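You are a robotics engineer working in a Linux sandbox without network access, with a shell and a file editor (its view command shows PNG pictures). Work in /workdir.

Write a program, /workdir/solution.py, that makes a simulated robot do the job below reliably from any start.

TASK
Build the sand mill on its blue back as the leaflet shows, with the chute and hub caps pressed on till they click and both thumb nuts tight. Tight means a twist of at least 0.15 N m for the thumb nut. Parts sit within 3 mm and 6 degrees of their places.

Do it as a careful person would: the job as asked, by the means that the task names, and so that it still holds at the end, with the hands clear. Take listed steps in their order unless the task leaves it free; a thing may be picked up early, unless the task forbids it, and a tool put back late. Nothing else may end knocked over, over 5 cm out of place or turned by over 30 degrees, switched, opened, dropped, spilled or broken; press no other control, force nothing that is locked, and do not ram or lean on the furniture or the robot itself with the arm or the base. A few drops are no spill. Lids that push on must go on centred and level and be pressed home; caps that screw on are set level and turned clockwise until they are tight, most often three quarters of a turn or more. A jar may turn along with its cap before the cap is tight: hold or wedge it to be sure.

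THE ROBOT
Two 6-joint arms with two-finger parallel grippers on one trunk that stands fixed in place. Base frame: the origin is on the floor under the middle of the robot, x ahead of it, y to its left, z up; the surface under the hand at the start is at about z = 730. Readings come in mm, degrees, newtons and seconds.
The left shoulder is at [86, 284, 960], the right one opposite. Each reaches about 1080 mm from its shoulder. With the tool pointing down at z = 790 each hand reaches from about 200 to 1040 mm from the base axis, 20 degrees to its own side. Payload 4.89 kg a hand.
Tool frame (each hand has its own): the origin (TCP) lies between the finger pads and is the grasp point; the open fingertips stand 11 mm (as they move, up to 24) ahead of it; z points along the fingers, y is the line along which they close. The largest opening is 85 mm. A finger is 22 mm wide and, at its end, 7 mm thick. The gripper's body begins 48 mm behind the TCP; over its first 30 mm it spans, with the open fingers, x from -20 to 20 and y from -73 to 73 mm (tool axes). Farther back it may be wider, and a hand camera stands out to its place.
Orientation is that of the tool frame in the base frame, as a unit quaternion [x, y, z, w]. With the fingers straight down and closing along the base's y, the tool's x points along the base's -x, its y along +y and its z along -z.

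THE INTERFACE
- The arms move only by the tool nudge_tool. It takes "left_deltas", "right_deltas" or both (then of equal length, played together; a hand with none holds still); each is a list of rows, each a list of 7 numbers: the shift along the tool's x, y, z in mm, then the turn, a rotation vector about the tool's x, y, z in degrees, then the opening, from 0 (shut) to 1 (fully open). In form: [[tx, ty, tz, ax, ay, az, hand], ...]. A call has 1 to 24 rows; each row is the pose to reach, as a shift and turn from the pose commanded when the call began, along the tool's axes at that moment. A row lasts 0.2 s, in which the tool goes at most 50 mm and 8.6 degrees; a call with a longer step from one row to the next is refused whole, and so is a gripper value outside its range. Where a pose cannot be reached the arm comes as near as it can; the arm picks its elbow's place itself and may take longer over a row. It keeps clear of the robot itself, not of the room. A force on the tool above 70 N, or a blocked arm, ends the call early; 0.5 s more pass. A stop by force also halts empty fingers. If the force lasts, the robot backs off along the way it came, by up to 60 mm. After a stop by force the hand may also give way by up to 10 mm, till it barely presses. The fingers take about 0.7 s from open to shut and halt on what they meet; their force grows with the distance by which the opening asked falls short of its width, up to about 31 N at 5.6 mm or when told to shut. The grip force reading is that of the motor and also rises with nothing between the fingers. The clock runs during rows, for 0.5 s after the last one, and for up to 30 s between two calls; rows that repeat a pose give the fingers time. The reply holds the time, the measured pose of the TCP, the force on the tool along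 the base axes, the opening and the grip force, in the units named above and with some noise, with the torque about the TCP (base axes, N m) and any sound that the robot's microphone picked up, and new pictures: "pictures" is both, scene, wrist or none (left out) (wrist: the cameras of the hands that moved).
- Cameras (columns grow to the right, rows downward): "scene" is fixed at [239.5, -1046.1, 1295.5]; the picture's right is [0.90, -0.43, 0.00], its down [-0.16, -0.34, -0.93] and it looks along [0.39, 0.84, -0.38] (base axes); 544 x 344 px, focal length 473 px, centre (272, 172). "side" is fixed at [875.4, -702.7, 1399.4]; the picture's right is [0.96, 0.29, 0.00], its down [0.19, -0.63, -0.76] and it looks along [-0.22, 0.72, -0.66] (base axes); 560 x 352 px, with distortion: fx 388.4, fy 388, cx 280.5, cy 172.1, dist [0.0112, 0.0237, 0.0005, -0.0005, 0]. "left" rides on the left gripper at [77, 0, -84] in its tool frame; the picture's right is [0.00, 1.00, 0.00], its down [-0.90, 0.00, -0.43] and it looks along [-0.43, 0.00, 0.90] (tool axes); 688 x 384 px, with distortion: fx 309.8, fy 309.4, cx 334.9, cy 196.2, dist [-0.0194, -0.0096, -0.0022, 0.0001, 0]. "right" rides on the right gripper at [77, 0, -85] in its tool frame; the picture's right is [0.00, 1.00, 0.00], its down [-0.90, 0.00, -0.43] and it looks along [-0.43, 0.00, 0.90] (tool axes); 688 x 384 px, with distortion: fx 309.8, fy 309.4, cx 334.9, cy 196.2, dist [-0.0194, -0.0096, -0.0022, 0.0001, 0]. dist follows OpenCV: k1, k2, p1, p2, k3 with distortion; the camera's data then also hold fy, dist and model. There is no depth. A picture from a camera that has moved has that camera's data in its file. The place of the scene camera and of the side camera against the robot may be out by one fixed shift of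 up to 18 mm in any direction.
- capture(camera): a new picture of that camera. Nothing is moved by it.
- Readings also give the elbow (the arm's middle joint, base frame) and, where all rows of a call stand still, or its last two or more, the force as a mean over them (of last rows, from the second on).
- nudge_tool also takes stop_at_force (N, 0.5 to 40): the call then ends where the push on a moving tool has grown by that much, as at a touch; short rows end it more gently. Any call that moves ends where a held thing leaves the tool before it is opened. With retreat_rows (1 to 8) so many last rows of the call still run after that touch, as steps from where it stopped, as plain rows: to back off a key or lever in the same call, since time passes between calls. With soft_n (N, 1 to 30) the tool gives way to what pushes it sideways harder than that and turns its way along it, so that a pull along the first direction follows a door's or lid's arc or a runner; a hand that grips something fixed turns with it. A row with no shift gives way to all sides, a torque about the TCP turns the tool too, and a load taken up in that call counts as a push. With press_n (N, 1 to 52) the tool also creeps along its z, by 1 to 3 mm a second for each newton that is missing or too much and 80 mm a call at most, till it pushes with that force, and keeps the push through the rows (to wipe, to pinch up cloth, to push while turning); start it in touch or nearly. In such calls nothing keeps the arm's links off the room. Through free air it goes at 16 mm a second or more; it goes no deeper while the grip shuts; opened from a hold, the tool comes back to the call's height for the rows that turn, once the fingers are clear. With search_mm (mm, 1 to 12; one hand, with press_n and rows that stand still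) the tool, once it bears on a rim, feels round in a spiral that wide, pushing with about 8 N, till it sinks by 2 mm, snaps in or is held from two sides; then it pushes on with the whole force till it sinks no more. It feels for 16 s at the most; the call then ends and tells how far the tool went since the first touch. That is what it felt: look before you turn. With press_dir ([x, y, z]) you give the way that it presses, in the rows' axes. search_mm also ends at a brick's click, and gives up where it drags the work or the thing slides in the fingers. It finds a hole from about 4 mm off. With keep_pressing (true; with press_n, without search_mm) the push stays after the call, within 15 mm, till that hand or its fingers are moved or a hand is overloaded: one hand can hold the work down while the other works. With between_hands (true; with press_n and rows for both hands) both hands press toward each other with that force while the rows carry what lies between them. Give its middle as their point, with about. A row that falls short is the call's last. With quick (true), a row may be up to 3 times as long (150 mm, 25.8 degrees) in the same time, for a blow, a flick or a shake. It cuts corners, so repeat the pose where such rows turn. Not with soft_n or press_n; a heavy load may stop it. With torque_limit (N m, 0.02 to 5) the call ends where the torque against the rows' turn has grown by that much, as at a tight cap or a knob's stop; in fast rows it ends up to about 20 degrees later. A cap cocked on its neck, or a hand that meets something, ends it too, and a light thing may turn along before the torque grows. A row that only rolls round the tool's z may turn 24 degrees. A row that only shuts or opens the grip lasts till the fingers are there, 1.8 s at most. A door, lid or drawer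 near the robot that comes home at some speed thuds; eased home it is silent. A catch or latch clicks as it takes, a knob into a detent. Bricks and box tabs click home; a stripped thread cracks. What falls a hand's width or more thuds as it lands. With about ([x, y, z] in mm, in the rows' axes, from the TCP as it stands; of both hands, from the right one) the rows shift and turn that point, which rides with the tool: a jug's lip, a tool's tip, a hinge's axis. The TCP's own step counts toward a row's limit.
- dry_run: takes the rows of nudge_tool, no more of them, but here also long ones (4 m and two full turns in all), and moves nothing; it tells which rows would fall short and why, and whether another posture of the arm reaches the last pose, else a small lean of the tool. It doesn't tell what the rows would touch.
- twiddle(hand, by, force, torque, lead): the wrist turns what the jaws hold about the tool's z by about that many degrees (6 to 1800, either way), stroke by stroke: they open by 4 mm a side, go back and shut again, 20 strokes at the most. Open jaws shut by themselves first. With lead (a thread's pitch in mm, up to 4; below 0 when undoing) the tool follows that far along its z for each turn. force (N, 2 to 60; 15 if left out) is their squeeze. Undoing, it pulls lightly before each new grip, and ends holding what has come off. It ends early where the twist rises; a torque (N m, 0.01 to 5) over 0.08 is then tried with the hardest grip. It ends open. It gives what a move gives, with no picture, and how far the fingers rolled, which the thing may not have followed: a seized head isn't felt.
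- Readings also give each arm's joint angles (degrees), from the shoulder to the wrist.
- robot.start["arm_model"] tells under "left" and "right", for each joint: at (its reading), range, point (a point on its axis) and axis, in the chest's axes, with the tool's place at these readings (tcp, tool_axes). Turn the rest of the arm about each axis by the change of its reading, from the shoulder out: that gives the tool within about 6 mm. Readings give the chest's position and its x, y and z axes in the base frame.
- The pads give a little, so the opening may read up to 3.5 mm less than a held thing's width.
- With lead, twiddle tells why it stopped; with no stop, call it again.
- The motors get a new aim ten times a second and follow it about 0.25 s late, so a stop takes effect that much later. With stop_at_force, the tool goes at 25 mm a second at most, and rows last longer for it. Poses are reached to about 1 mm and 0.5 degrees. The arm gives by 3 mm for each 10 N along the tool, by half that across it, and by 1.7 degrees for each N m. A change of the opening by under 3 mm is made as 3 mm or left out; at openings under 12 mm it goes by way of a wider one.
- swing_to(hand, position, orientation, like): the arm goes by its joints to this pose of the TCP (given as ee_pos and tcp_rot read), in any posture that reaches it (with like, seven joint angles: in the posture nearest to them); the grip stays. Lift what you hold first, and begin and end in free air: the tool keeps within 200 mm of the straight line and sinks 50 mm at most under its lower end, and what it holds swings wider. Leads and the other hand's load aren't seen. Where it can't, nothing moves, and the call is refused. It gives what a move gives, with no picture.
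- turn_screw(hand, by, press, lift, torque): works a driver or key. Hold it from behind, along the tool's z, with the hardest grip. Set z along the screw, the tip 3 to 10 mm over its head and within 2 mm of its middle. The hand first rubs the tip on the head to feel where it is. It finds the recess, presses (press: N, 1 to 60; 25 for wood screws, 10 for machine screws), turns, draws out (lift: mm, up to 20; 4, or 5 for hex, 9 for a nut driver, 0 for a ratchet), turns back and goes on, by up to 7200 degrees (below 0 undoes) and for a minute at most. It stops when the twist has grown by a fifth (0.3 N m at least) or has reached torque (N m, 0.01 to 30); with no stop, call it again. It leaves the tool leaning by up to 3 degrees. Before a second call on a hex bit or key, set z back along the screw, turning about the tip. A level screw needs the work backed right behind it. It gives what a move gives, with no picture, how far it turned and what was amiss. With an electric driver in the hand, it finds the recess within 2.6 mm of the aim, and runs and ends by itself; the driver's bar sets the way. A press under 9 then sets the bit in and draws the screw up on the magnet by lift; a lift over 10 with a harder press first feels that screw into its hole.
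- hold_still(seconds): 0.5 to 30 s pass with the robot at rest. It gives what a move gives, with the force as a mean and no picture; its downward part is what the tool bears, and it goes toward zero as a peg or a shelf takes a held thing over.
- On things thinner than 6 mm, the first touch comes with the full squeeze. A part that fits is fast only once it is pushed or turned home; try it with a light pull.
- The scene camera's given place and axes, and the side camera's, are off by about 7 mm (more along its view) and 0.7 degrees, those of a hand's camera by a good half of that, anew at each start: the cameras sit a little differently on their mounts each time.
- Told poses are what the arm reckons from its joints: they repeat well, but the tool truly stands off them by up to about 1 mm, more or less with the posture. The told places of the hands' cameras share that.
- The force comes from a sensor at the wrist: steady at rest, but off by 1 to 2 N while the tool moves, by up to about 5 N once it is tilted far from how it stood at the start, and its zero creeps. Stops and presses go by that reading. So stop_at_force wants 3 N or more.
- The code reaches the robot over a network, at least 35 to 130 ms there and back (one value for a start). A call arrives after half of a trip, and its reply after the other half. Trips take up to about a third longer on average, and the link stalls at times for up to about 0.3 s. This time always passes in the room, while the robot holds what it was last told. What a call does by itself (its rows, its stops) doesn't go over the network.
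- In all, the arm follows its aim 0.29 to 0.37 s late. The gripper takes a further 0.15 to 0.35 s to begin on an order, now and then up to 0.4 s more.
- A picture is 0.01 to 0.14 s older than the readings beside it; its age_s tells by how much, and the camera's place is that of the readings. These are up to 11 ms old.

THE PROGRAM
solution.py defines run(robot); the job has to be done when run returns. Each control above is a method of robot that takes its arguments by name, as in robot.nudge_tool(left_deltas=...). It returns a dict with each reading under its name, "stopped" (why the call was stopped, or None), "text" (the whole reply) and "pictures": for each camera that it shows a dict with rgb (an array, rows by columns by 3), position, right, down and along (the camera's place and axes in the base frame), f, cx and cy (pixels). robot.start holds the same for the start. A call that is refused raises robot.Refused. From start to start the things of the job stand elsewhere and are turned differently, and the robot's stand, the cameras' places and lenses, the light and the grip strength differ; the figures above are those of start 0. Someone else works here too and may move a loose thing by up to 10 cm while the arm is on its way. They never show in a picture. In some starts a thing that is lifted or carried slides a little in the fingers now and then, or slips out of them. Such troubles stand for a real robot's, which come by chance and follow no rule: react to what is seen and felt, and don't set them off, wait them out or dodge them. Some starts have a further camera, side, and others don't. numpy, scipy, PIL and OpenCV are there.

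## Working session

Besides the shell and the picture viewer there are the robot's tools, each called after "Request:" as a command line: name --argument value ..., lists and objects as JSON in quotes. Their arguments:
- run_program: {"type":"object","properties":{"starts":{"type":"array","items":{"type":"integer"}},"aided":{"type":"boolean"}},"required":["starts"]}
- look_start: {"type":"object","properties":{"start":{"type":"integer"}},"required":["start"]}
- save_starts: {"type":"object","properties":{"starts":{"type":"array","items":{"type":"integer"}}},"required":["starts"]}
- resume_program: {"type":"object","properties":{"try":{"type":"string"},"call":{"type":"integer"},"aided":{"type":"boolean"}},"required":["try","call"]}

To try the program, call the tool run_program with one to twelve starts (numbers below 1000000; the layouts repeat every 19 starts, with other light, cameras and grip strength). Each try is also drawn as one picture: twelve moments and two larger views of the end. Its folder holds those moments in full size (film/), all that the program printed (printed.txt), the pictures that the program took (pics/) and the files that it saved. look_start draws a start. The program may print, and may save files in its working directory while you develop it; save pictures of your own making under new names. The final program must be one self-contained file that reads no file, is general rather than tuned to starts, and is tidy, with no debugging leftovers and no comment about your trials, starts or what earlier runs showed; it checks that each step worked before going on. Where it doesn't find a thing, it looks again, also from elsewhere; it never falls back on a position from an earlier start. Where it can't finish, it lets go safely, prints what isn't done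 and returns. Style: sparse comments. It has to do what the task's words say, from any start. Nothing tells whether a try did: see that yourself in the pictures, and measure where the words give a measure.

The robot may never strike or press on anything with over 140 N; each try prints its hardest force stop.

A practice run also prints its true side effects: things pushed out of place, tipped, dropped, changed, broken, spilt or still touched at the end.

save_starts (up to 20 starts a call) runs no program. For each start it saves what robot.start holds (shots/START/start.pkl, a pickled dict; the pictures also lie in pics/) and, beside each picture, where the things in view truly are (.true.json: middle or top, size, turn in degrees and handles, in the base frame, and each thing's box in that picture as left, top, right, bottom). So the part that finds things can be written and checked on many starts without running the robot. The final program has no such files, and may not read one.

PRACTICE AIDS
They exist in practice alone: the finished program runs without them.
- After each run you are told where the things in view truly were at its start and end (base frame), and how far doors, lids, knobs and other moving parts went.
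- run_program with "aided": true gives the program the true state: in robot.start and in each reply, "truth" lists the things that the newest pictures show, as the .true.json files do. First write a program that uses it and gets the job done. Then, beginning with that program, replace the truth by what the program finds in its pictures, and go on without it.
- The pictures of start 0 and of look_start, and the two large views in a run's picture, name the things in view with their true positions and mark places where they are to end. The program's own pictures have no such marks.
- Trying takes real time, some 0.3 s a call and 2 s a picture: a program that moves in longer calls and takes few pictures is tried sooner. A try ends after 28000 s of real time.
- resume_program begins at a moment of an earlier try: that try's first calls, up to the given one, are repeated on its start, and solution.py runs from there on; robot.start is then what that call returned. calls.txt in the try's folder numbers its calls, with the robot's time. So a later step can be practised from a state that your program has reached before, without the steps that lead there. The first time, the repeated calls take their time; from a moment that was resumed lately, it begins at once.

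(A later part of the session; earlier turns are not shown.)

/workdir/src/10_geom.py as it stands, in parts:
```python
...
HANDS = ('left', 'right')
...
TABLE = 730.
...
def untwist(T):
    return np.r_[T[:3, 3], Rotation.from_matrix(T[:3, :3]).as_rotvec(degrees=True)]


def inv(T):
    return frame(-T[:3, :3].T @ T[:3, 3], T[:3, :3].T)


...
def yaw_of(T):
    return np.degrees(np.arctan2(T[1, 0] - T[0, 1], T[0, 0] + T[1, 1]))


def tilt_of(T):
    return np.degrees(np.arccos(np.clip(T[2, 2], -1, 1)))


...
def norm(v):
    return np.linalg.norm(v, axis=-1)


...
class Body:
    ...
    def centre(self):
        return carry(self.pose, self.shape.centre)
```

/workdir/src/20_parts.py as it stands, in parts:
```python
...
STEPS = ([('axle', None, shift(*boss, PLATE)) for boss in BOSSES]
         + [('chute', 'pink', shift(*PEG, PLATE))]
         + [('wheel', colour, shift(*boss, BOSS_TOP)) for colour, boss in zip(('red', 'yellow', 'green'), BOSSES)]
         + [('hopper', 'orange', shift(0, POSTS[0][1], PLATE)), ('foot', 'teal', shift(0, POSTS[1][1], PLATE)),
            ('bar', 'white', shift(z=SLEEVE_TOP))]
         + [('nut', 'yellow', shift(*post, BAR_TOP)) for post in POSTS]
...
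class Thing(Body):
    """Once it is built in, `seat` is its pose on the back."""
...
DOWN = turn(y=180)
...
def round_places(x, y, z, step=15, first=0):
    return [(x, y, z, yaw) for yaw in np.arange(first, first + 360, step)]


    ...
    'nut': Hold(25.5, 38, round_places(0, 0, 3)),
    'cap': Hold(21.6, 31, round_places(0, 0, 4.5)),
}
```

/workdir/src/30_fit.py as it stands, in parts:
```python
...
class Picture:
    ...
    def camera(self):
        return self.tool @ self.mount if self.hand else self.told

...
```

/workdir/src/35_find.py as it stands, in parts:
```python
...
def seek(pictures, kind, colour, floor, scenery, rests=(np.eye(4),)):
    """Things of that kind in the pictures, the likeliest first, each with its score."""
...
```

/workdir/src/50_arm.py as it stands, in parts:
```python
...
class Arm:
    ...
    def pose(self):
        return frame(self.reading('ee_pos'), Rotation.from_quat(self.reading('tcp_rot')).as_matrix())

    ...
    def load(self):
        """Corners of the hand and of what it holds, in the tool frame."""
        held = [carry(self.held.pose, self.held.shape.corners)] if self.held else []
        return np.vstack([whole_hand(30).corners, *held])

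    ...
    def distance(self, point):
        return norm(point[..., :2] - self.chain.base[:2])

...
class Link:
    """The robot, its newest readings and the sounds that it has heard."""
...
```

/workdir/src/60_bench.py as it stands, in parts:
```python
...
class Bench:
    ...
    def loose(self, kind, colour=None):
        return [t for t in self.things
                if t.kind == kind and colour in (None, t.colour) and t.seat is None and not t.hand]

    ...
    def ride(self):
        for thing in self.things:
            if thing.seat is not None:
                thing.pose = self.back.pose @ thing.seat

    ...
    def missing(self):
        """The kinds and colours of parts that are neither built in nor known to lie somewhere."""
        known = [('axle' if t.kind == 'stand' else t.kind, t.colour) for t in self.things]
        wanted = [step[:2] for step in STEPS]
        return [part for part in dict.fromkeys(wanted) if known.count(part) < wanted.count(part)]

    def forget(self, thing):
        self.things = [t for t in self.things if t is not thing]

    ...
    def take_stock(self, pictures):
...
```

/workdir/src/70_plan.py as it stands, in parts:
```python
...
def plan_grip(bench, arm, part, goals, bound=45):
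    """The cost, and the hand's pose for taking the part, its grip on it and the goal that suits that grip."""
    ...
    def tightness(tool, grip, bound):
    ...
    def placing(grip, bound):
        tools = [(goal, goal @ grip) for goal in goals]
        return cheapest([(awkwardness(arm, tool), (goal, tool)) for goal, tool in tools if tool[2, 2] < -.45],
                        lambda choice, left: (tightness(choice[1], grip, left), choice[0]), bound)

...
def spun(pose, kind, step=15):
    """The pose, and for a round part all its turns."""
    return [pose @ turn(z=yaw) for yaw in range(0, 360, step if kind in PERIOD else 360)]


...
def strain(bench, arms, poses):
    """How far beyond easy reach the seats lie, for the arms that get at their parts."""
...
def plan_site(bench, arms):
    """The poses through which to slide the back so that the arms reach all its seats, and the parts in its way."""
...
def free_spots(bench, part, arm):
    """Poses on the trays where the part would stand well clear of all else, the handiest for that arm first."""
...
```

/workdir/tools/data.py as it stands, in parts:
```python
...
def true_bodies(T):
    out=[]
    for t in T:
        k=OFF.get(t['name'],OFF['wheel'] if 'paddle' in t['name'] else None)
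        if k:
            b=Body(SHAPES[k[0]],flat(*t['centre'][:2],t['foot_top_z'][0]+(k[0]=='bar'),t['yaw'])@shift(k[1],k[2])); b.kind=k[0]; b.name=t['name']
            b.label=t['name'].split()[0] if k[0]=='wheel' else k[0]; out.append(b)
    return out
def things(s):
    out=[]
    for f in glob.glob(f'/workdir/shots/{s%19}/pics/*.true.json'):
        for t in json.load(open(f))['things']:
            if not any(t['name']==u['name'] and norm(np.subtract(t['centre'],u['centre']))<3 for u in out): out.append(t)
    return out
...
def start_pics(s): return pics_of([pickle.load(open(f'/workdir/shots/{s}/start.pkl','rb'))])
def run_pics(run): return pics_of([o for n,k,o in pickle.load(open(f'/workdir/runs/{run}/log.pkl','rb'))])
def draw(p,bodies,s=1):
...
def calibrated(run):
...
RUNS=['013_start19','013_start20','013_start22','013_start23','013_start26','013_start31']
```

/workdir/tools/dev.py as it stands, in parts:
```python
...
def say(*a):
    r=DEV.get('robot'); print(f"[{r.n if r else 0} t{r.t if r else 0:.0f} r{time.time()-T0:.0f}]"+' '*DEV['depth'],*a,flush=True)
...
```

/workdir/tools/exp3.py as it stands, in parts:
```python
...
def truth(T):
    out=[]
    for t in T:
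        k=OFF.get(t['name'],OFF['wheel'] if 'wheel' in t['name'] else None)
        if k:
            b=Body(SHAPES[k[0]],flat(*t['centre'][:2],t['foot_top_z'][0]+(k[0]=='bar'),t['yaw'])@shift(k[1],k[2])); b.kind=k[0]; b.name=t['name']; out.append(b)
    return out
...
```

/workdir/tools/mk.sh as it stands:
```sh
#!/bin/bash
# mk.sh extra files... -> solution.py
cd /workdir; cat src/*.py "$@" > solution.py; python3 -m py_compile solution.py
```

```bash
    except (Trouble, robot.Refused) as trouble:
        print(f'Gave up: {trouble}. Not done: ' + ', '.join(step[0] for step in job.todo) + '.')
    with contextlib.suppress(Trouble, robot.Refused):
        job.withdraw()
    for doubt in job.doubts:
        print(f'Not sure: {doubt}.')
E
python3 - <<'E'
def sub(f,a,b):
    s=open(f).read(); assert s.count(a)==1,(f,a,s.count(a)); open(f,'w').write(s.replace(a,b))
J='/workdir/src/80_job.py'
sub(J,"        self.todo = list(STEPS)\n","        self.todo, self.lost, self.doubts = list(STEPS), [], []\n")
sub(J,"# The job.\n\n","# The job.\n\nTIGHT = .15  # N m\nROLL = 165  # how far the wrist turns to either side\nNUT_GRIP = 59.5  # the fingertips' height while they turn a nut, just over the bar's ribs\n\n\n")
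sub('/workdir/src/10_geom.py',"import functools\n","import contextlib\nimport functools\n")
sub('/workdir/src/50_arm.py',"    def ease(self):",'''    def feel(self):
        """Feels round for the hole with the part that bears on its rim."""
        self.play([self.aim] * 3, press_n=8, search_mm=3, press_dir=list(-self.aim[2, :3]))
        self.sunk = GIVE * max(self.force[2], 0)
        self.aim = shift(z=-self.sunk) @ self.pose
        self.ease()

    def ease(self):''')
E
cat > tools/dev.py <<'E'


# ---- dev hooks
import time,traceback,pickle,os,functools as _ft
np.set_printoptions(suppress=True,linewidth=220,precision=2)
T0=time.time(); DEV={'n':0,'depth':0}
class Logged:
    def __init__(s,r):
        s._r=r; s.start=r.start; s.Refused=r.Refused; s.n=0; s.t=0; s.f=open('calls_dev.txt','w'); s.truth=[]
    def __getattr__(s,n):
        f=getattr(s._r,n)
        def g(*a,**k):
            o=f(*a,**k); s.n+=1; s.t=o.get('time',s.t)
            if n=='nudge_tool':
                h='left' if 'left_deltas' in k else 'right'; rows=k[h+'_deltas']
                opt={a:b for a,b in k.items() if 'deltas' not in a and a!='press_dir'}
                base=('time','left_','right_','chest','left j','right j','stops so')
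                extra=' | '.join(l[:170] for l in o['text'].split('\n') if not l.startswith(base))
                line=f"{s.n} t{s.t} {h[0]} {len(rows)}r {np.round(rows[-1],1)} {opt or ''} -> {o[h+'_ee_pos']} F{o[h+'_contact_force']} T{o[h+'_torque']} w{o[h+'_gripper_width']} j6 {o[h+'_joint angles'][-1]} {extra}"
                s.f.write(line+'\n'); s.f.flush()
                if o.get('heard') or 'reach' in extra or 'left the tool' in extra or 'blocked' in extra: say('!',extra)
            return o
        return g
def say(*a):
    r=DEV.get('robot'); print(f"[{r.n if r else 0} t{r.t if r else 0:.0f} r{time.time()-T0:.0f}]"+' '*DEV['depth'],*a,flush=True)
def xyz(T): return np.r_[T[:3,3],yaw_of(T)].round(1)
def brief(x):
    if isinstance(x,Arm): return x.hand[0]
    if isinstance(x,Thing): return f"{x.kind}{xyz(x.pose)}"
    if isinstance(x,np.ndarray): return str(xyz(x)) if x.shape==(4,4) else str(x.round(1))
    if isinstance(x,(tuple,list)): return '('+' '.join(brief(y) for y in x[:4])+')'
    if isinstance(x,float): return f'{x:.2f}'
    if callable(x) or isinstance(x,(Picture,Bench)): return ''
    return str(x)
def traced(cls,*names):
    for name in names:
        def wrap_(f,name=name):
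            def g(self,*a,**k):
                say(name,*[brief(x) for x in a]); DEV['depth']+=1
                try: o=f(self,*a,**k)
                finally: DEV['depth']-=1
                if o is not None: say(' =',brief(o))
                return o
            return g
        setattr(cls,name,wrap_(getattr(cls,name)))
_look=Arm.look
def look(self):
    p=_look(self); DEV['n']+=1; p.n=DEV['n']
    pickle.dump(dict(tool=p.tool,mount=p.mount,opening=p.opening,hand=p.hand,shot={k:v for k,v in self.link.reply['pictures'][self.hand].items() if k!='rgb'},
        things=[(t.kind,t.colour,t.pose,t.hand,t.seat) for t in (DEV['job'].bench.things if DEV['job'].bench else [])]),open(f'p{p.n:03d}.pkl','wb'))
    cv2.imwrite(f'p{p.n:03d}.png',p.rgb[...,::-1]); return p
Arm.look=look
_refine=refine
def refine(pictures,free,*a,**k):
    old={b:b.pose for b in free}; tr=_refine(pictures,free,*a,**k)
    import sys; who=sys._getframe(1).f_code.co_name
    if who not in('best_pose','seek_stands','attempt'):
        say(' fit',who,'p%s'%getattr(pictures[-1],'n',''),*[f"{b.kind} {untwist(inv(old[b])@b.pose).round(1)} s{support(tr[b]):.2f}/{sum(len(t.uv) for t in tr[b])}"+(f" l{likeness(pictures,b):.2f}" if b.colour else '') for b in free])
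    return tr
_fh=Job.fit_held
def fit_held(self,arm,picture):
    p=arm.held; old=p.pose; _fh(self,arm,picture); D=p.pose@inv(old); t=Trace(picture,p,picture.own,2)
    say(' held',f'p{picture.n}',np.r_[p.centre-carry(old,p.shape.centre),untwist(D)[3:]].round(1),f's{support([t]):.2f}/{len(t.uv)}',f'l{likeness([picture],p):.2f}' if p.colour else '',f'w{arm.opening}')
Job.fit_held=fit_held
_ts=Bench.take_stock
def take_stock(self,pictures):
    old={t:t.pose for t in self.things}; _ts(self,pictures)
    for t in old:
        if t not in self.things: say(' gone',brief(t))
        elif norm(t.pose[:3,3]-old[t][:3,3])>2: say(' moved',brief(t),(t.pose[:3,3]-old[t][:3,3]).round(1))
    new=[brief(t) for t in self.things if t not in old]
    if new: say(' new',*new)
    if self.missing(): say(' missing',self.missing())
Bench.take_stock=take_stock
_pg=plan_grip
def plan_grip(bench,arm,part,goals,*a):
    t=time.time(); c,p=_pg(bench,arm,part,goals,*a)
    if p or time.time()-t>3: say(' plan',arm.hand[0],part.kind,f'{c:.1f}',p and f"lean {tilt_of(p[0]@DOWN):.0f} head {wrap(yaw_of(p[0]@inv(DOWN))-arm.facing(p[0][:3,3])):.0f}/{wrap(yaw_of(p[2]@p[1]@inv(DOWN))-arm.facing(p[2][:3,3])):.0f}",f'{time.time()-t:.1f}s')
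    return c,p
Job.plain={}
_lg=Job.let_go
def let_go(self,arm):
    say(' let_go at',untwist(inv(self.back.pose)@arm.pose@arm.held.pose).round(1)); _lg(self,arm)
Job.let_go=let_go
_press=Arm.press
def press(self,force,angle=0.,*a,**k):
    o=_press(self,force,angle,*a,**k); say(f' press {force} {angle:.0f} -> z{self.pose[2,3]:.1f} j6 {self.joints[-1]} F{self.force.round(1)} Tz {self.twist} w{self.opening}',(o or '')[:50]); return o
Arm.press=press
_bi=Job.build_in
def build_in(self,kind,colour,seat):
    n=len(STEPS)-len(self.todo); say('STEP',n,kind,colour)
    pickle.dump(dict(call=DEV['robot'].n,things=[(t.kind,t.colour,t.pose,t.hand,t.seat) for t in self.bench.things],origin=self.origin,todo=len(self.todo),
        arms=[{k:getattr(a,k) for k in('mount','order','aim','calibrated','station')} for a in self.arms],busy=self.arms.index(self.busy),start={k:v for k,v in DEV['first'].items()}if n==0 else None),open(f'ck{DEV["robot"].n}.pkl','wb'))
    if n>=DEV.get('until',99): raise KeyboardInterrupt
    return _bi(self,kind,colour,seat)
Job.build_in=build_in
traced(Job,'calibrate','survey','inspect','put_aside','place_back','push_home','confirm','tighten','nip_up','recover','find_back')
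traced(Arm,'feel')
_init=Job.__init__
def init(self,robot):
    _init(self,robot); DEV['job']=self
    if DEV.get('resume'):
        run_,call=DEV['resume']; ck=pickle.load(open(f'/workdir/runs/{run_}/ck{call}.pkl','rb')); things=[]
        for k,c,p,h,s in ck['things']: t=Thing(k,c,p); t.hand,t.seat=h,s; things.append(t)
        self.bench=Bench([t for t in things if t.kind=='back'][0]); self.bench.things=things; self.origin=ck['origin']; self.todo=STEPS[-ck['todo']:]
        self.link.reply=DEV['now']
        for a,d in zip(self.arms,ck['arms']): a.__dict__.update(d)
        self.busy=self.arms[ck['busy']]; self.prepare=lambda:None
Job.__init__=init
_run=run
def run(robot):
    robot=DEV['robot']=Logged(robot)
    if DEV.get('resume'):
        import glob
        DEV['now']=robot.start; robot.n=DEV['resume'][1]
        robot.start=pickle.load(open(DEV.get('first_from') or f'/workdir/runs/{DEV["resume"][0]}/first.pkl','rb'))
    DEV['first']={}; pickle.dump(robot.start,open('first.pkl','wb'))
    try: _run(robot)
    except KeyboardInterrupt: DEV['job'].withdraw()
    except Exception: traceback.print_exc()
    say('END',len(DEV['job'].todo),'left; back',xyz(DEV['job'].back.pose))
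E
tools/mk.sh tools/dev.py && echo ok
```

```text
ok
```

```bash
cd /workdir; cat > /tmp/fb.py <<'E'
exec(open('/workdir/tools/data.py').read())
import time
for s in range(int(sys.argv[1]),19,2):
    ps=start_pics(s); B=[b for b in true_bodies(things(s)) if b.kind=='back'][0]; t=time.time(); out=[]
    for p in ps:
        for sc,b in seek([p],'back','blue',lambda p:TABLE,[]):
            e=untwist(inv(B.pose)@b.pose); out.append(f"{p.name[:2]} {sc:.2f} e{norm(e[:2]):.0f}/{e[5]:.0f}")
    print(s,out,round(time.time()-t,1))
E
cat > /tmp/g.py <<'E'
exec(open('/workdir/tools/data.py').read())
import time
for run in RUNS[int(sys.argv[1])::2]:
    ps,B,back=calibrated(run); t0=time.time()
    class R: start=pickle.load(open(f'/workdir/runs/{run}/log.pkl','rb'))[0][2]
    link=Link(R); arms=[Arm(link,h) for h in HANDS]
    bench=Bench(back); bench.views=ps
    bench.take_stock([p for p in ps if p.camera[2,3]>950])
    bad=[(t.kind,t.centre.round()) for t in bench.things if t.kind not in('tray','leaflet') and min(norm(b.centre[:2]-t.centre[:2]) for b in B if b.kind==t.kind.replace('stand','axle'))>4]
    print(run,'missing',bench.missing(),len(bench.things),'bad',bad,round(time.time()-t0,1)); t0=time.time()
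    way,blocking=plan_site(bench,arms); site=way[-1] if way else None
    f=lambda T:np.r_[T[:2,3],yaw_of(T)]
    print('  site',f(back.pose).round(),strain(bench,arms,f(back.pose)[None]).round(),None if site is None else (f(site).round(),strain(bench,arms,f(site)[None]).round()),[b.kind for b in blocking],round(time.time()-t0,1))
    for b in blocking: b.pose=free_spots(bench,b,min(arms,key=lambda a:a.distance(b.centre)))[0]
    if site is not None:
        t0=time.time(); print('  drag',[round(plan_grip(bench,a,back,[site])[0],1) for a in arms],round(time.time()-t0,1)); back.pose=site
    for t in bench.loose('stand'):
        bench.things+=[Thing('axle',None,t.pose),Thing('socket',None,t.pose)]; bench.forget(t)
    out=[]
    for kind,colour,seat in STEPS:
        t0=time.time()
        if not bench.loose(kind,colour): continue
        part=bench.loose(kind,colour)[0]; arm=min(arms,key=lambda a:a.distance(part.centre))
        cost,plan=plan_grip(bench,arm,part,spun(back.pose@seat,kind))
        out.append(f"{kind}:{arm.hand[0]}{cost:.0f}/"+('NONE' if plan is None else f"{tilt_of(plan[0]@DOWN):.0f}")+f"({time.time()-t0:.0f}s)")
        part.seat=seat; bench.ride()
    print('  ',*out)
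E
(python3 /tmp/fb.py 0; python3 /tmp/g.py 0) > /tmp/o0 2>&1 & (python3 /tmp/fb.py 1; python3 /tmp/g.py 1) > /tmp/o1 2>&1; wait; cat /tmp/o0 /tmp/o1
```

```text
0 ['sc 1.23 e16/1', 'ri 1.14 e16/0', 'le 1.14 e15/1', 'si 1.10 e21/0'] 0.7
2 ['sc 1.13 e53/-1', 'ri 1.22 e6/0', 'le 1.35 e3/0', 'si 1.27 e20/0'] 0.7
4 ['sc 1.10 e37/-1', 'ri 1.14 e11/0', 'si 0.85 e38/-1'] 0.6
6 ['sc 1.22 e37/-0', 'ri 1.35 e3/-1', 'le 1.25 e8/0', 'si 1.29 e28/-1'] 0.7
8 ['sc 1.20 e9/1', 'le 1.11 e20/1', 'si 1.27 e14/-1'] 0.5
10 ['sc 1.13 e4/1', 'ri 1.26 e12/-1', 'le 1.20 e3/1', 'si 1.31 e12/1'] 0.7
12 ['sc 1.19 e26/1', 'le 1.30 e5/-0', 'si 1.30 e14/-0'] 0.6
14 ['sc 1.18 e6/0', 'ri 1.30 e4/-0', 'le 1.27 e11/-0', 'si 1.31 e10/1'] 0.7
16 ['sc 1.17 e48/1', 'ri 1.34 e2/1', 'le 1.26 e7/0', 'si 1.29 e8/-0'] 0.7
18 ['sc 1.22 e24/0', 'ri 1.20 e9/0', 'le 1.25 e16/0', 'si 0.75 e27/-180'] 0.6
013_start19 missing [] 19 bad [] 11.2
  site [760.  83. -91.] [91.] (array([724., -13., -91.]), array([0.])) [] 0.4
  drag [np.float64(0.1), np.float64(0.2)] 0.4
   axle:l0/0(0s) axle:l0/0(0s) axle:l0/0(0s) chute:r0/0(0s) wheel:l1/0(0s) wheel:l0/0(0s) wheel:l1/0(0s) hopper:r14/12(0s) foot:r5/0(0s) bar:r1/0(0s) nut:r0/0(0s) nut:r1/0(0s) cap:l14/10(2s) cap:l7/0(0s) cap:l14/10(2s)
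013_start22 missing [] 19 bad [] 5.7
  site [593. 550. 148.] [0.] None [] 0.3
   axle:l0/0(0s) axle:l0/0(0s) axle:l0/0(0s) chute:l2/0(0s) wheel:l2/0(0s) wheel:l2/0(0s) wheel:l1/0(0s) hopper:l2/0(0s) foot:l5/0(0s) bar:l3/0(0s) nut:l2/0(0s) nut:l0/0(0s) cap:l13/0(2s) cap:l9/0(1s) cap:l19/10(4s)
013_start26 missing [] 19 bad [('wheel', array([1054.,  457.,  745.]))] 7.8
  site [907. 136. 101.] [835.] (array([775., 112.,  31.]), array([29.])) ['nut'] 0.7
  drag [np.float64(4.9), np.float64(22.9)] 5.3
   axle:l0/0(0s) axle:l0/0(0s) axle:l0/0(0s) chute:r1/0(0s) wheel:l12/30(1s) wheel:l1/0(0s) wheel:l0/0(0s) hopper:r9/6(0s) foot:r4/0(0s) bar:r2/0(0s) nut:r1/0(0s) nut:l1/0(0s) cap:l13/10(2s) cap:l7/0(0s) cap:l14/0(2s)
1 ['sc 1.23 e5/1', 'ri 1.31 e1/1', 'le 1.34 e5/1', 'si 1.29 e16/0'] 0.7
3 ['sc 1.18 e24/-0', 'ri 1.34 e3/0', 'le 0.88 e4/174', 'si 1.30 e4/-0'] 0.7
5 ['sc 1.20 e9/0', 'ri 1.25 e9/0', 'si 1.29 e15/1'] 0.6
7 ['sc 1.11 e46/0', 'ri 1.19 e8/-0', 'si 1.28 e19/-1'] 0.6
9 ['sc 1.15 e22/-1', 'ri 1.31 e4/-0', 'le 1.25 e4/-0', 'si 1.24 e13/-0'] 0.7
11 ['sc 1.19 e16/-1', 'ri 1.27 e6/-0', 'le 1.25 e9/0', 'si 1.30 e15/-0'] 0.8
13 ['sc 1.24 e19/0', 'ri 1.24 e9/-0', 'le 1.26 e12/-0', 'si 1.21 e4/-0'] 0.6
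15 ['sc 1.23 e15/-2', 'ri 1.21 e4/-0', 'le 1.32 e7/0', 'si 1.32 e18/1'] 0.7
17 ['sc 1.24 e10/-1', 'ri 1.27 e8/-1', 'le 1.30 e6/-0', 'si 1.31 e10/-1'] 0.7
013_start20 missing [] 19 bad [] 9.3
  site [732. 129.  73.] [48.] (array([732.,  81.,  43.]), array([0.])) [] 0.4
  drag [np.float64(0.4), np.float64(0.4)] 0.4
   axle:l0/0(0s) axle:l0/0(0s) axle:l0/0(0s) chute:r1/0(0s) wheel:l2/0(0s) wheel:l0/0(0s) wheel:l0/0(0s) hopper:r1/0(0s) foot:r4/0(0s) bar:r2/0(0s) nut:r1/0(0s) nut:r1/0(0s) cap:l13/10(2s) cap:l7/0(0s) cap:l14/0(2s)
013_start23 missing [('cap', 'purple')] 18 bad [('stand', array([723., 441., 760.])), ('stand', array([721., 386., 760.]))] 8.4
  site [823.  50.  69.] [321.] (array([763.,  62.,  39.]), array([0.])) [] 0.4
  drag [np.float64(0.4), np.float64(0.5)] 0.1
   axle:l0/0(0s) axle:l0/0(0s) axle:l0/0(0s) chute:r1/0(0s) wheel:l4/10(0s) wheel:l1/0(0s) wheel:l0/0(0s) hopper:r1/0(0s) foot:r4/0(0s) bar:r2/0(0s) nut:r1/0(0s) nut:r1/0(0s) cap:l15/10(2s) cap:l7/0(0s)
013_start31 missing [] 19 bad [] 7.5
  site [918.  71.  69.] [885.] (array([762.,  71.,   9.]), array([12.])) ['cap'] 0.7
  drag [np.float64(8.1), np.float64(16.0)] 4.7
   axle:l0/0(0s) axle:l0/0(0s) axle:l0/0(0s) chute:r1/0(0s) wheel:l1/0(0s) wheel:l1/0(0s) wheel:l0/0(0s) hopper:r1/0(0s) foot:r5/0(0s) bar:r2/0(0s) nut:r1/0(0s) nut:r0/0(0s) cap:l14/0(2s) cap:l16/0(3s) cap:l13/0(2s)
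```

```bash
cd /workdir; python3 - <<'E'
def sub(f,a,b):
    s=open(f).read(); assert s.count(a)==1,(f,a,s.count(a)); open(f,'w').write(s.replace(a,b))
sub('src/20_parts.py',"round_places(0, 0, 4.5)","round_places(0, 0, 5.7)")
sub('src/70_plan.py',"lambda choice, left: (tightness(choice[1], grip, left), choice[0]), bound)","lambda choice, left: (tightness(choice[1], grip, 3 * left) / 3, choice[0]), bound)")
D='tools/dev.py'
sub(D,"    cv2.imwrite(f'p{p.n:03d}.png',p.rgb[...,::-1]); return p\n","""    cv2.imwrite(f'p{p.n:03d}.png',p.rgb[...,::-1]); watch(self.link.reply.get('truth') or [],p.n); return p
KNOWN=[]
def watch(truth,n):
    open('truth.txt','a').write(f'p{n} '+' '.join(f"{t['name'].replace(' ','_')}{t['centre']}y{t['yaw']:.0f}t{t['tilt']}" for t in truth)+'\\n')
    for t in truth:
        same=[k for k in KNOWN if k['name']==t['name']]
        if not any(norm(np.subtract(k['centre'],t['centre']))<2.1 and abs(k['tilt']-t['tilt'])<3 for k in same):
            if len(same)>={'hub cap':3,'steel axle':3,'thumb nut':2}.get(t['name'],1) and t['foot_top_z'][0]<790: say('  ~true',f'p{n}',t['name'],t['centre'],'yaw',t['yaw'],'tilt',t['tilt'],t['foot_top_z'])
            KNOWN.append(t)
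""")
E
tools/mk.sh tools/dev.py
```

```text
(no output)
```

Request:
run_program --starts '[38,40,41,45]' --aided true

```text
start 38: the program ran to its end; ended at 954 s after 625 calls; force stops 0; side effects: none; picture: runs/015_start38/film.png
truly, at the start (base frame, mm): sand mill back middle [760.0, 83.0, 762.0], turned -91.0 degrees; cross bar middle [748.0, -209.0, 748.0], turned -88.0 degrees; steel axle middle [677.0, 389.0, 760.0], turned -90.0 degrees; red paddle wheel middle [866.0, 279.0, 749.0], turned 28.0 degrees; steel axle middle [677.0, 339.0, 760.0], turned -90.0 degrees; yellow paddle wheel middle [850.0, 390.0, 749.0], turned -73.0 degrees; steel axle middle [677.0, 289.0, 760.0], turned -90.0 degrees; green paddle wheel middle [770.0, 302.0, 749.0], turned -159.0 degrees; sand hopper middle [980.0, -258.0, 750.0], turned -105.0 degrees; mill foot middle [764.0, -327.0, 754.0], turned -88.0 degrees; hub cap middle [770.0, 368.0, 740.0], turned 41.0 degrees; hub cap middle [789.0, 214.0, 740.0], turned 76.0 degrees; hub cap middle [689.0, 257.0, 740.0], turned -56.0 degrees; sand chute middle [702.0, -367.0, 751.0], turned -88.0 degrees; thumb nut middle [699.0, -279.0, 741.0], turned -121.0 degrees; thumb nut middle [657.0, -358.0, 741.0], turned -88.0 degrees
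truly, at the end (base frame, mm): sand mill back middle [728.0, 3.0, 762.0], turned -94.0 degrees; cross bar middle [719.0, 13.0, 781.0], turned -94.0 degrees; steel axle middle [765.0, -12.0, 761.0], turned -124.0 degrees; red paddle wheel middle [765.0, -12.0, 758.0], turned -32.0 degrees; steel axle middle [714.0, 17.0, 761.0], turned -92.0 degrees; yellow paddle wheel middle [715.0, 18.0, 758.0], turned -79.0 degrees; steel axle middle [661.0, -5.0, 761.0], turned -108.0 degrees; green paddle wheel middle [661.0, -5.0, 758.0], turned -169.0 degrees; sand hopper middle [824.0, -4.0, 755.0], turned -94.0 degrees; mill foot middle [619.0, 9.0, 755.0], turned -94.0 degrees; hub cap middle [770.0, 368.0, 740.0], turned 41.0 degrees; hub cap middle [789.0, 214.0, 740.0], turned 76.0 degrees; hub cap middle [689.0, 257.0, 740.0], turned -56.0 degrees; sand chute middle [765.0, 33.0, 752.0], turned -93.0 degrees; thumb nut middle [699.0, -279.0, 741.0], turned -121.0 degrees; thumb nut middle [657.0, -358.0, 741.0], turned -88.0 degrees
 0.0s
[525 t815 r1076] inspect l bar[834.5 207.6 742.  108.1] [872.8 219.  766.8   0. ]
[528 t822 r1085]   gone bar[834.5 207.6 742.  108.1]
[528 t822 r1085]   missing [('bar', 'white')]
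[528 t822 r1085]  = False
[528 t822 r1085] survey ((87.54 110.38 340) (87.54 110.38 250))
[532 t829 r1093]   missing [('bar', 'white')]
[532 t829 r1093] survey ((0 290 330) (0 120 380))
[536 t833 r1099]   missing [('bar', 'white')]
[536 t833 r1099] survey ((0 -290 330) (0 -120 380))
[541 t840 r1107]   missing [('bar', 'white')]
[541 t840 r1107] survey ((-70 320 250) (60 320 250))
[546 t846 r1114]   missing [('bar', 'white')]
[546 t846 r1114] survey ((-70 -320 250) (60 -320 250))
[551 t852 r1124]   missing [('bar', 'white')]
[551 t852 r1124] survey ((120 330 380) (-60 130 250) (40 130 280))
[558 t862 r1137]   missing [('bar', 'white')]
[558 t862 r1137] survey ((120 -330 380) (-60 -130 250) (40 -130 280))
[565 t872 r1151]   missing [('bar', 'white')]
Trying again: the part was not found.
[565 t872 r1151] recover
[567 t875 r1153] STEP 9 bar white
[567 t875 r1153] survey ((0 -290 330) (0 -120 380))
[571 t879 r1160]   missing [('bar', 'white')]
[571 t879 r1160] survey ((0 290 330) (0 120 380))
[576 t885 r1168]   missing [('bar', 'white')]
[576 t885 r1168] survey ((-70 -320 250) (60 -320 250))
[581 t891 r1176]   new bar[835.8 205.6 742.  110.8]
[581 t891 r1176]  plan l bar 6.5 lean 0 head -119/55 0.1s
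[581 t891 r1176] inspect l bar[835.8 205.6 742.  110.8] [873.5 218.9 766.8   0. ]
[584 t899 r1184]   gone bar[835.8 205.6 742.  110.8]
[584 t899 r1184]   missing [('bar', 'white')]
[584 t899 r1184]  = False
[584 t899 r1184] survey ((88.95 108.82 340) (88.95 108.82 250))
[588 t905 r1191]   missing [('bar', 'white')]
[588 t905 r1191] survey ((0 290 330) (0 120 380))
[592 t909 r1197]   missing [('bar', 'white')]
[592 t909 r1197] survey ((0 -290 330) (0 -120 380))
[597 t916 r1204]   missing [('bar', 'white')]
[597 t916 r1204] survey ((-70 320 250) (60 320 250))
[602 t922 r1212]   missing [('bar', 'white')]
[602 t922 r1212] survey ((-70 -320 250) (60 -320 250))
[607 t928 r1220]   missing [('bar', 'white')]
[607 t928 r1220] survey ((120 330 380) (-60 130 250) (40 130 280))
[614 t938 r1230]   missing [('bar', 'white')]
[614 t938 r1230] survey ((120 -330 380) (-60 -130 250) (40 -130 280))
[621 t948 r1241]   missing [('bar', 'white')]
Gave up: the part was not found. Not done: bar, nut, nut, cap, cap, cap.
[621 t948 r1241] recover
[625 t954 r1246] END 6 left; back [727.2   2.3 730.  -93.8]

start 40: the program ran to its end; ended at 728 s after 447 calls; force stops 0; side effects: none; picture: runs/015_start40/film.png
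truly, at the start (base frame, mm): sand mill back middle [741.0, 20.0, 762.0], turned 40.0 degrees; cross bar middle [810.0, -195.0, 748.0], turned -95.0 degrees; steel axle middle [666.0, 395.0, 760.0], turned -86.0 degrees; red paddle wheel middle [847.0, 258.0, 749.0], turned -86.0 degrees; steel axle middle [669.0, 345.0, 760.0], turned -86.0 degrees; yellow paddle wheel middle [860.0, 425.0, 749.0], turned 69.0 degrees; steel axle middle [673.0, 295.0, 760.0], turned -86.0 degrees; green paddle wheel middle [758.0, 366.0, 749.0], turned 168.0 degrees; sand hopper middle [880.0, -324.0, 754.0], turned -95.0 degrees; mill foot middle [810.0, -314.0, 754.0], turned -95.0 degrees; hub cap middle [720.0, 436.0, 740.0], turned -113.0 degrees; hub cap middle [706.0, 277.0, 740.0], turned -139.0 degrees; hub cap middle [683.0, 236.0, 740.0], turned -86.0 degrees; sand chute middle [744.0, -345.0, 751.0], turned -95.0 degrees; thumb nut middle [755.0, -279.0, 741.0], turned -128.0 degrees; thumb nut middle [700.0, -330.0, 741.0], turned -95.0 degrees
truly, at the end (base frame, mm): sand mill back middle [730.0, 25.0, 762.0], turned 40.0 degrees; cross bar middle [655.0, -149.0, 747.0], turned -61.0 degrees; steel axle middle [781.0, -18.0, 761.0], turned -131.0 degrees; red paddle wheel middle [715.0, 61.0, 758.0], turned 160.0 degrees; steel axle middle [761.0, -4.0, 738.0], turned -98.0 degrees; yellow paddle wheel middle [738.0, 1.0, 758.0], turned 44.0 degrees; steel axle middle [715.0, 62.0, 761.0], turned -110.0 degrees; green paddle wheel middle [782.0, -18.0, 758.0], turned 159.0 degrees; sand hopper middle [668.0, 100.0, 755.0], turned 40.0 degrees; mill foot middle [800.0, -60.0, 755.0], turned 40.0 degrees; hub cap middle [720.0, 436.0, 740.0], turned -113.0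 degrees; hub cap middle [706.0, 277.0, 740.0], turned -139.0 degrees; hub cap middle [683.0, 236.0, 740.0], turned -86.0 degrees; sand chute middle [682.0, 32.0, 752.0], turned 40.0 degrees; thumb nut middle [755.0, -279.0, 741.0], turned -128.0 degrees; thumb nut middle [700.0, -330.0, 741.0], turned -95.0 degrees
urvey ((-70 320 250) (60 320 250))
[324 t570 r723] survey ((120 -330 380) (-60 -130 250) (40 -130 280))
[331 t579 r736] survey ((120 330 380) (-60 130 250) (40 130 280))
Trying again: the part was not found.
[338 t588 r749] recover
[340 t591 r751] STEP 9 bar white
[340 t591 r751] survey ((0 290 330) (0 120 380))
[344 t595 r758] survey ((0 -290 330) (0 -120 380))
[349 t601 r767]   gone nut[ 756.2 -281.8  734.    12.7]
[349 t601 r767]   missing [('nut', 'yellow')]
[349 t601 r767] survey ((-70 320 250) (60 320 250))
[354 t607 r776]   missing [('nut', 'yellow')]
[354 t607 r776] survey ((-70 -320 250) (60 -320 250))
[359 t614 r785]   missing [('nut', 'yellow')]
[359 t614 r785] survey ((120 330 380) (-60 130 250) (40 130 280))
[366 t623 r799]   missing [('nut', 'yellow')]
[366 t623 r799] survey ((120 -330 380) (-60 -130 250) (40 -130 280))
[373 t632 r812]   new nut[ 755.1 -277.9  734.    35.1]
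Trying again: the part was not found.
[373 t632 r812] recover
[375 t635 r815] STEP 9 bar white
[375 t635 r815] survey ((0 -290 330) (0 -120 380))
[379 t639 r823]   gone nut[ 700.5 -329.6  734.     6.3]
[379 t639 r823]   gone nut[ 755.1 -277.9  734.    35.1]
[379 t639 r823]   missing [('nut', 'yellow')]
[379 t639 r823] survey ((0 290 330) (0 120 380))
[384 t645 r831]   new nut[ 755.2 -279.9  734.    31.7] nut[ 700.1 -329.1  734.   -25.4]
[384 t645 r831] survey ((-70 -320 250) (60 -320 250))
[389 t653 r841] survey ((-70 320 250) (60 320 250))
[394 t659 r850] survey ((120 -330 380) (-60 -130 250) (40 -130 280))
[401 t668 r865] survey ((120 330 380) (-60 130 250) (40 130 280))
Trying again: the part was not found.
[408 t677 r879] recover
[410 t680 r881] STEP 9 bar white
[410 t680 r881] survey ((0 290 330) (0 120 380))
[414 t684 r889] survey ((0 -290 330) (0 -120 380))
[419 t690 r899]   gone nut[ 755.2 -279.9  734.    31.7]
[419 t690 r899]   missing [('nut', 'yellow')]
[419 t690 r899] survey ((-70 320 250) (60 320 250))
[424 t697 r908]   missing [('nut', 'yellow')]
[424 t697 r908] survey ((-70 -320 250) (60 -320 250))
[429 t703 r917]   missing [('nut', 'yellow')]
[429 t703 r917] survey ((120 330 380) (-60 130 250) (40 130 280))
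[436 t712 r928]   missing [('nut', 'yellow')]
[436 t712 r928] survey ((120 -330 380) (-60 -130 250) (40 -130 280))
[443 t721 r939]   new nut[ 754.9 -278.   734.    25.6]
Gave up: the part was not found. Not done: bar, nut, nut, cap, cap, cap.
[443 t721 r939] recover
[447 t728 r944] ! heard: thud
[447 t728 r944] END 6 left; back [729.8  25.6 729.2  39.8]

start 41: the program ran to its end; ended at 162 s after 91 calls; force stops 0; side effects: none; picture: runs/015_start41/film.png
truly, at the start (base frame, mm): sand mill back middle [593.0, 550.0, 762.0], turned 148.0 degrees; cross bar middle [762.0, 333.0, 748.0], turned -39.0 degrees; steel axle middle [270.0, 682.0, 760.0], turned -45.0 degrees; red paddle wheel middle [517.0, 691.0, 749.0], turned -43.0 degrees; steel axle middle [305.0, 646.0, 760.0], turned -45.0 degrees; yellow paddle wheel middle [382.0, 829.0, 749.0], turned 83.0 degrees; steel axle middle [341.0, 611.0, 760.0], turned -45.0 degrees; green paddle wheel middle [456.0, 752.0, 749.0], turned -87.0 degrees; sand hopper middle [902.0, 333.0, 754.0], turned -22.0 degrees; mill foot middle [861.0, 266.0, 754.0], turned -39.0 degrees; hub cap middle [397.0, 714.0, 740.0], turned 58.0 degrees; hub cap middle [492.0, 651.0, 740.0], turned 179.0 degrees; hub cap middle [402.0, 554.0, 740.0], turned 81.0 degrees; sand chute middle [850.0, 193.0, 751.0], turned -39.0 degrees; thumb nut middle [615.0, 359.0, 737.0], turned 114.0 degrees; thumb nut middle [813.0, 166.0, 741.0], turned -39.0 degrees
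truly, at the end (base frame, mm): sand mill back middle [590.0, 549.0, 762.0], turned 149.0 degrees; cross bar middle [762.0, 333.0, 748.0], turned -39.0 degrees; steel axle middle [616.0, 612.0, 761.0], turned -84.0 degrees; red paddle wheel middle [517.0, 692.0, 749.0], turned -43.0 degrees; steel axle middle [560.0, 522.0, 761.0], turned -78.0 degrees; yellow paddle wheel middle [382.0, 831.0, 749.0], turned 83.0 degrees; steel axle middle [609.0, 553.0, 761.0], turned -60.0 degrees; green paddle wheel middle [456.0, 753.0, 749.0], turned -87.0 degrees; sand hopper middle [902.0, 333.0, 754.0], turned -22.0 degrees; mill foot middle [861.0, 266.0, 754.0], turned -39.0 degrees; hub cap middle [398.0, 715.0, 740.0], turned 58.0 degrees; hub cap middle [492.0, 652.0, 740.0], turned 179.0 degrees; hub cap middle [402.0, 555.0, 740.0], turned 82.0 degrees; sand chute middle [850.0, 193.0, 751.0], turned -39.0 degrees; thumb nut middle [615.0, 359.0, 737.0], turned 114.0 degrees; thumb nut middle [813.0, 166.0, 741.0], turned -39.0 degrees
7 r213]   fit fit_back p24 back [1.  1.4 0.  0.  0.  0.5] s0.89/856 l0.90
[89 t157 r213]   fit confirm p24 axle [ 0.2  0.4 -0.3 -0.4 -0.1 -0. ] s0.81/68
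[89 t157 r213]  = True
[89 t157 r213] STEP 3 chute pink
[89 t157 r213]  plan l chute 2.4 lean 0 head -114/51 0.1s
[89 t157 r213] inspect l chute[853.1 201.6 734.  -39.2] [855.6 204.7 774.8 -63.4]
Traceback (most recent call last):
  File "solution.py", line 1869, in run
    try: _run(robot)
         ~~~~^^^^^^^
  File "solution.py", line 1737, in run
    job.build()
    ~~~~~~~~~^^
  File "solution.py", line 1721, in build
    self.persist(self.build_in, kind, colour, seat)
    ~~~~~~~~~~~~^^^^^^^^^^^^^^^^^^^^^^^^^^^^^^^^^^^
  File "solution.py", line 1704, in persist
    return step(*arguments)
  File "solution.py", line 1846, in build_in
    return _bi(self,kind,colour,seat)
  File "solution.py", line 1608, in build_in
    arm, grip, goal = self.take(lambda: self.bench.supply(kind, colour),
                      ~~~~~~~~~^^^^^^^^^^^^^^^^^^^^^^^^^^^^^^^^^^^^^^^^^
  File "solution.py", line 1429, in take
    seen = (arm, part) if self.inspect(arm, part, tool) else None
                          ~~~~~~~~~~~~^^^^^^^^^^^^^^^^^
  File "solution.py", line 1783, in g
    try: o=f(self,*a,**k)
           ~^^^^^^^^^^^^^
  File "solution.py", line 1407, in inspect
    picture, before = arm.look(), part.centre
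                      ~~~~~~~~^^
  File "solution.py", line 1794, in look
    cv2.imwrite(f'p{p.n:03d}.png',p.rgb[...,::-1]); watch(self.link.reply.get('truth') or [],p.n); return p
                                                    ~~~~~^^^^^^^^^^^^^^^^^^^^^^^^^^^^^^^^^^^^^^^^
  File "solution.py", line 1797, in watch
    open('truth.txt','a').write(f'p{n} '+' '.join(f"{t['name'].replace(' ','_')}{t['centre']}y{t['yaw']:.0f}t{t['tilt']}" for t in truth)+'\n')
                                         ~~~~~~~~^^^^^^^^^^^^^^^^^^^^^^^^^^^^^^^^^^^^^^^^^^^^^^^^^^^^^^^^^^^^^^^^^^^^^^^^^^^^^^^^^^^^^^^^
  File "solution.py", line 1797, in <genexpr>
    open('truth.txt','a').write(f'p{n} '+' '.join(f"{t['name'].replace(' ','_')}{t['centre']}y{t['yaw']:.0f}t{t['tilt']}" for t in truth)+'\n')
                                                                                               ~^^^^^^^
KeyError: 'yaw'
[91 t162 r218] END 12 left; back [590.  548.7 729.2 148.7]

start 45: the program ran to its end; ended at 441 s after 255 calls; force stops 0; side effects: none; picture: runs/015_start45/film.png
truly, at the start (base frame, mm): sand mill back middle [907.0, 136.0, 762.0], turned 101.0 degrees; cross bar middle [864.0, -103.0, 748.0], turned -92.0 degrees; steel axle middle [773.0, 491.0, 760.0], turned -90.0 degrees; red paddle wheel middle [1057.0, 454.0, 745.0], turned -116.0 degrees; steel axle middle [773.0, 441.0, 760.0], turned -90.0 degrees; yellow paddle wheel middle [900.0, 506.0, 749.0], turned 99.0 degrees; steel axle middle [773.0, 391.0, 760.0], turned -90.0 degrees; green paddle wheel middle [908.0, 416.0, 749.0], turned -56.0 degrees; sand hopper middle [949.0, -258.0, 754.0], turned 82.0 degrees; mill foot middle [871.0, -222.0, 754.0], turned -92.0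 degrees; hub cap middle [830.0, 390.0, 740.0], turned 119.0 degrees; hub cap middle [888.0, 339.0, 740.0], turned -90.0 degrees; hub cap middle [782.0, 249.0, 736.0], turned 99.0 degrees; sand chute middle [806.0, -257.0, 751.0], turned -92.0 degrees; thumb nut middle [820.0, 19.0, 737.0], turned 10.0 degrees; thumb nut middle [761.0, -244.0, 741.0], turned -92.0 degrees
truly, at the end (base frame, mm): sand mill back middle [750.0, 101.0, 762.0], turned 10.0 degrees; cross bar middle [864.0, -103.0, 748.0], turned -92.0 degrees; steel axle middle [773.0, 38.0, 761.0], turned -125.0 degrees; red paddle wheel middle [755.0, 140.0, 758.0], turned -110.0 degrees; steel axle middle [755.0, 141.0, 761.0], turned -110.0 degrees; yellow paddle wheel middle [738.0, 85.0, 758.0], turned -50.0 degrees; steel axle middle [738.0, 85.0, 761.0], turned -110.0 degrees; green paddle wheel middle [773.0, 38.0, 758.0], turned -65.0 degrees; sand hopper middle [952.0, -187.0, 754.0], turned 84.0 degrees; mill foot middle [871.0, -222.0, 754.0], turned -92.0 degrees; hub cap middle [830.0, 390.0, 740.0], turned 119.0 degrees; hub cap middle [888.0, 339.0, 740.0], turned -90.0 degrees; hub cap middle [782.0, 249.0, 736.0], turned 99.0 degrees; sand chute middle [711.0, 131.0, 752.0], turned 9.0 degrees; thumb nut middle [840.0, 448.0, 741.0], turned 39.0 degrees; thumb nut middle [761.0, -244.0, 741.0], turned -92.0 degrees
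ean 0 head -14/4 0.0s
[222 t376 r450]  held p59 [-0.6 -0.1  0.  -0.  -0.3  0.1] s0.79/506 l0.75 w51.1
[222 t376 r450]  fit fit_back p59 back [-0.7 -0.8  0.   0.   0.  -0.1] s0.97/535 l0.76
[225 t380 r455]  fit line_up p60 back [0.  0.1 0.  0.  0.  0.1] s0.98/493 l0.77 wheel [ 0.2 -0.  -0.1  0.  -0.1  0. ] s0.81/506 l0.77
[227 t385 r461]  let_go at [ 12.7 -66.3  12.9  -0.1   0.2 -15. ]
[229 t388 r464] confirm l wheel[771.7  37.6 743.   -5. ]
[232 t390 r467]    ~true p61 green paddle wheel [773.0, 38.0, 758.0] yaw -65.0 tilt 0 [743.0, 773.0]
[232 t390 r467]   fit fit_back p61 back [-0.2  0.3  0.   0.   0.  -0. ] s1.00/590 l0.75
[234 t392 r470]   fit fit_back p62 back [-0.  0.  0.  0.  0.  0.] s0.99/781 l0.78
[234 t392 r470]   fit confirm p61 wheel [-0.  -0.2  0.2  0.1 -0.3  0.4] s0.89/548 l0.76
[234 t392 r470]  = True
[234 t392 r470] STEP 7 hopper orange
[234 t392 r471]  plan r hopper 9.0 lean 6 head -18/-122 0.3s
[234 t392 r471] inspect r hopper[ 958.1 -260.5  734.    81.7] [ 957.8 -262.   768.6  171.7]
[237 t400 r477]   gone foot[ 874.5 -222.4  734.   -92. ]
[237 t400 r477]   missing [('foot', 'teal')]
[237 t400 r477]   fit inspect p63 hopper [0.4 0.4 0.  0.  0.  0.2] s0.88/387 l0.85
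[237 t400 r477]  = True
[237 t400 r477]  plan r hopper 9.0 lean 6 head -18/-122 0.3s
Trying again: the right arm was stopped: stopped in row 15 (right hand): the force on the tool changed by as much as was asked; the commanded pose now lies on the row's line, as far along as the tool got.
[240 t406 r483] recover
[243 t410 r487] STEP 7 hopper orange
[243 t410 r487]  plan r hopper 9.0 lean 6 head -18/-122 0.3s
[243 t410 r487] inspect r hopper[ 957.7 -260.   734.    81.9] [ 957.5 -261.6  768.6  171.9]
[245 t411 r489]    ~true p64 sand hopper [952.0, -187.0, 754.0] yaw 84.0 tilt 0 [734.0, 775.0]
[245 t411 r489]   gone hopper[ 957.7 -260.   734.    81.9]
[245 t411 r489]   new hopper[ 960.5 -188.9  734.    84. ]
[245 t411 r489]   missing [('foot', 'teal')]
[245 t411 r489]  = False
Trying again: no part can be taken to its place.
[245 t411 r494] recover
[247 t418 r498] STEP 7 hopper orange
Trying again: no part can be taken to its place.
[247 t418 r502] recover
[249 t424 r505] STEP 7 hopper orange
Trying again: no part can be taken to its place.
[249 t424 r509] recover
[251 t430 r513] STEP 7 hopper orange
Gave up: no part can be taken to its place. Not done: hopper, foot, bar, nut, nut, cap, cap, cap.
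[251 t430 r517] recover
[255 t441 r523] END 8 left; back [748.7 101.  730.   10. ]
```

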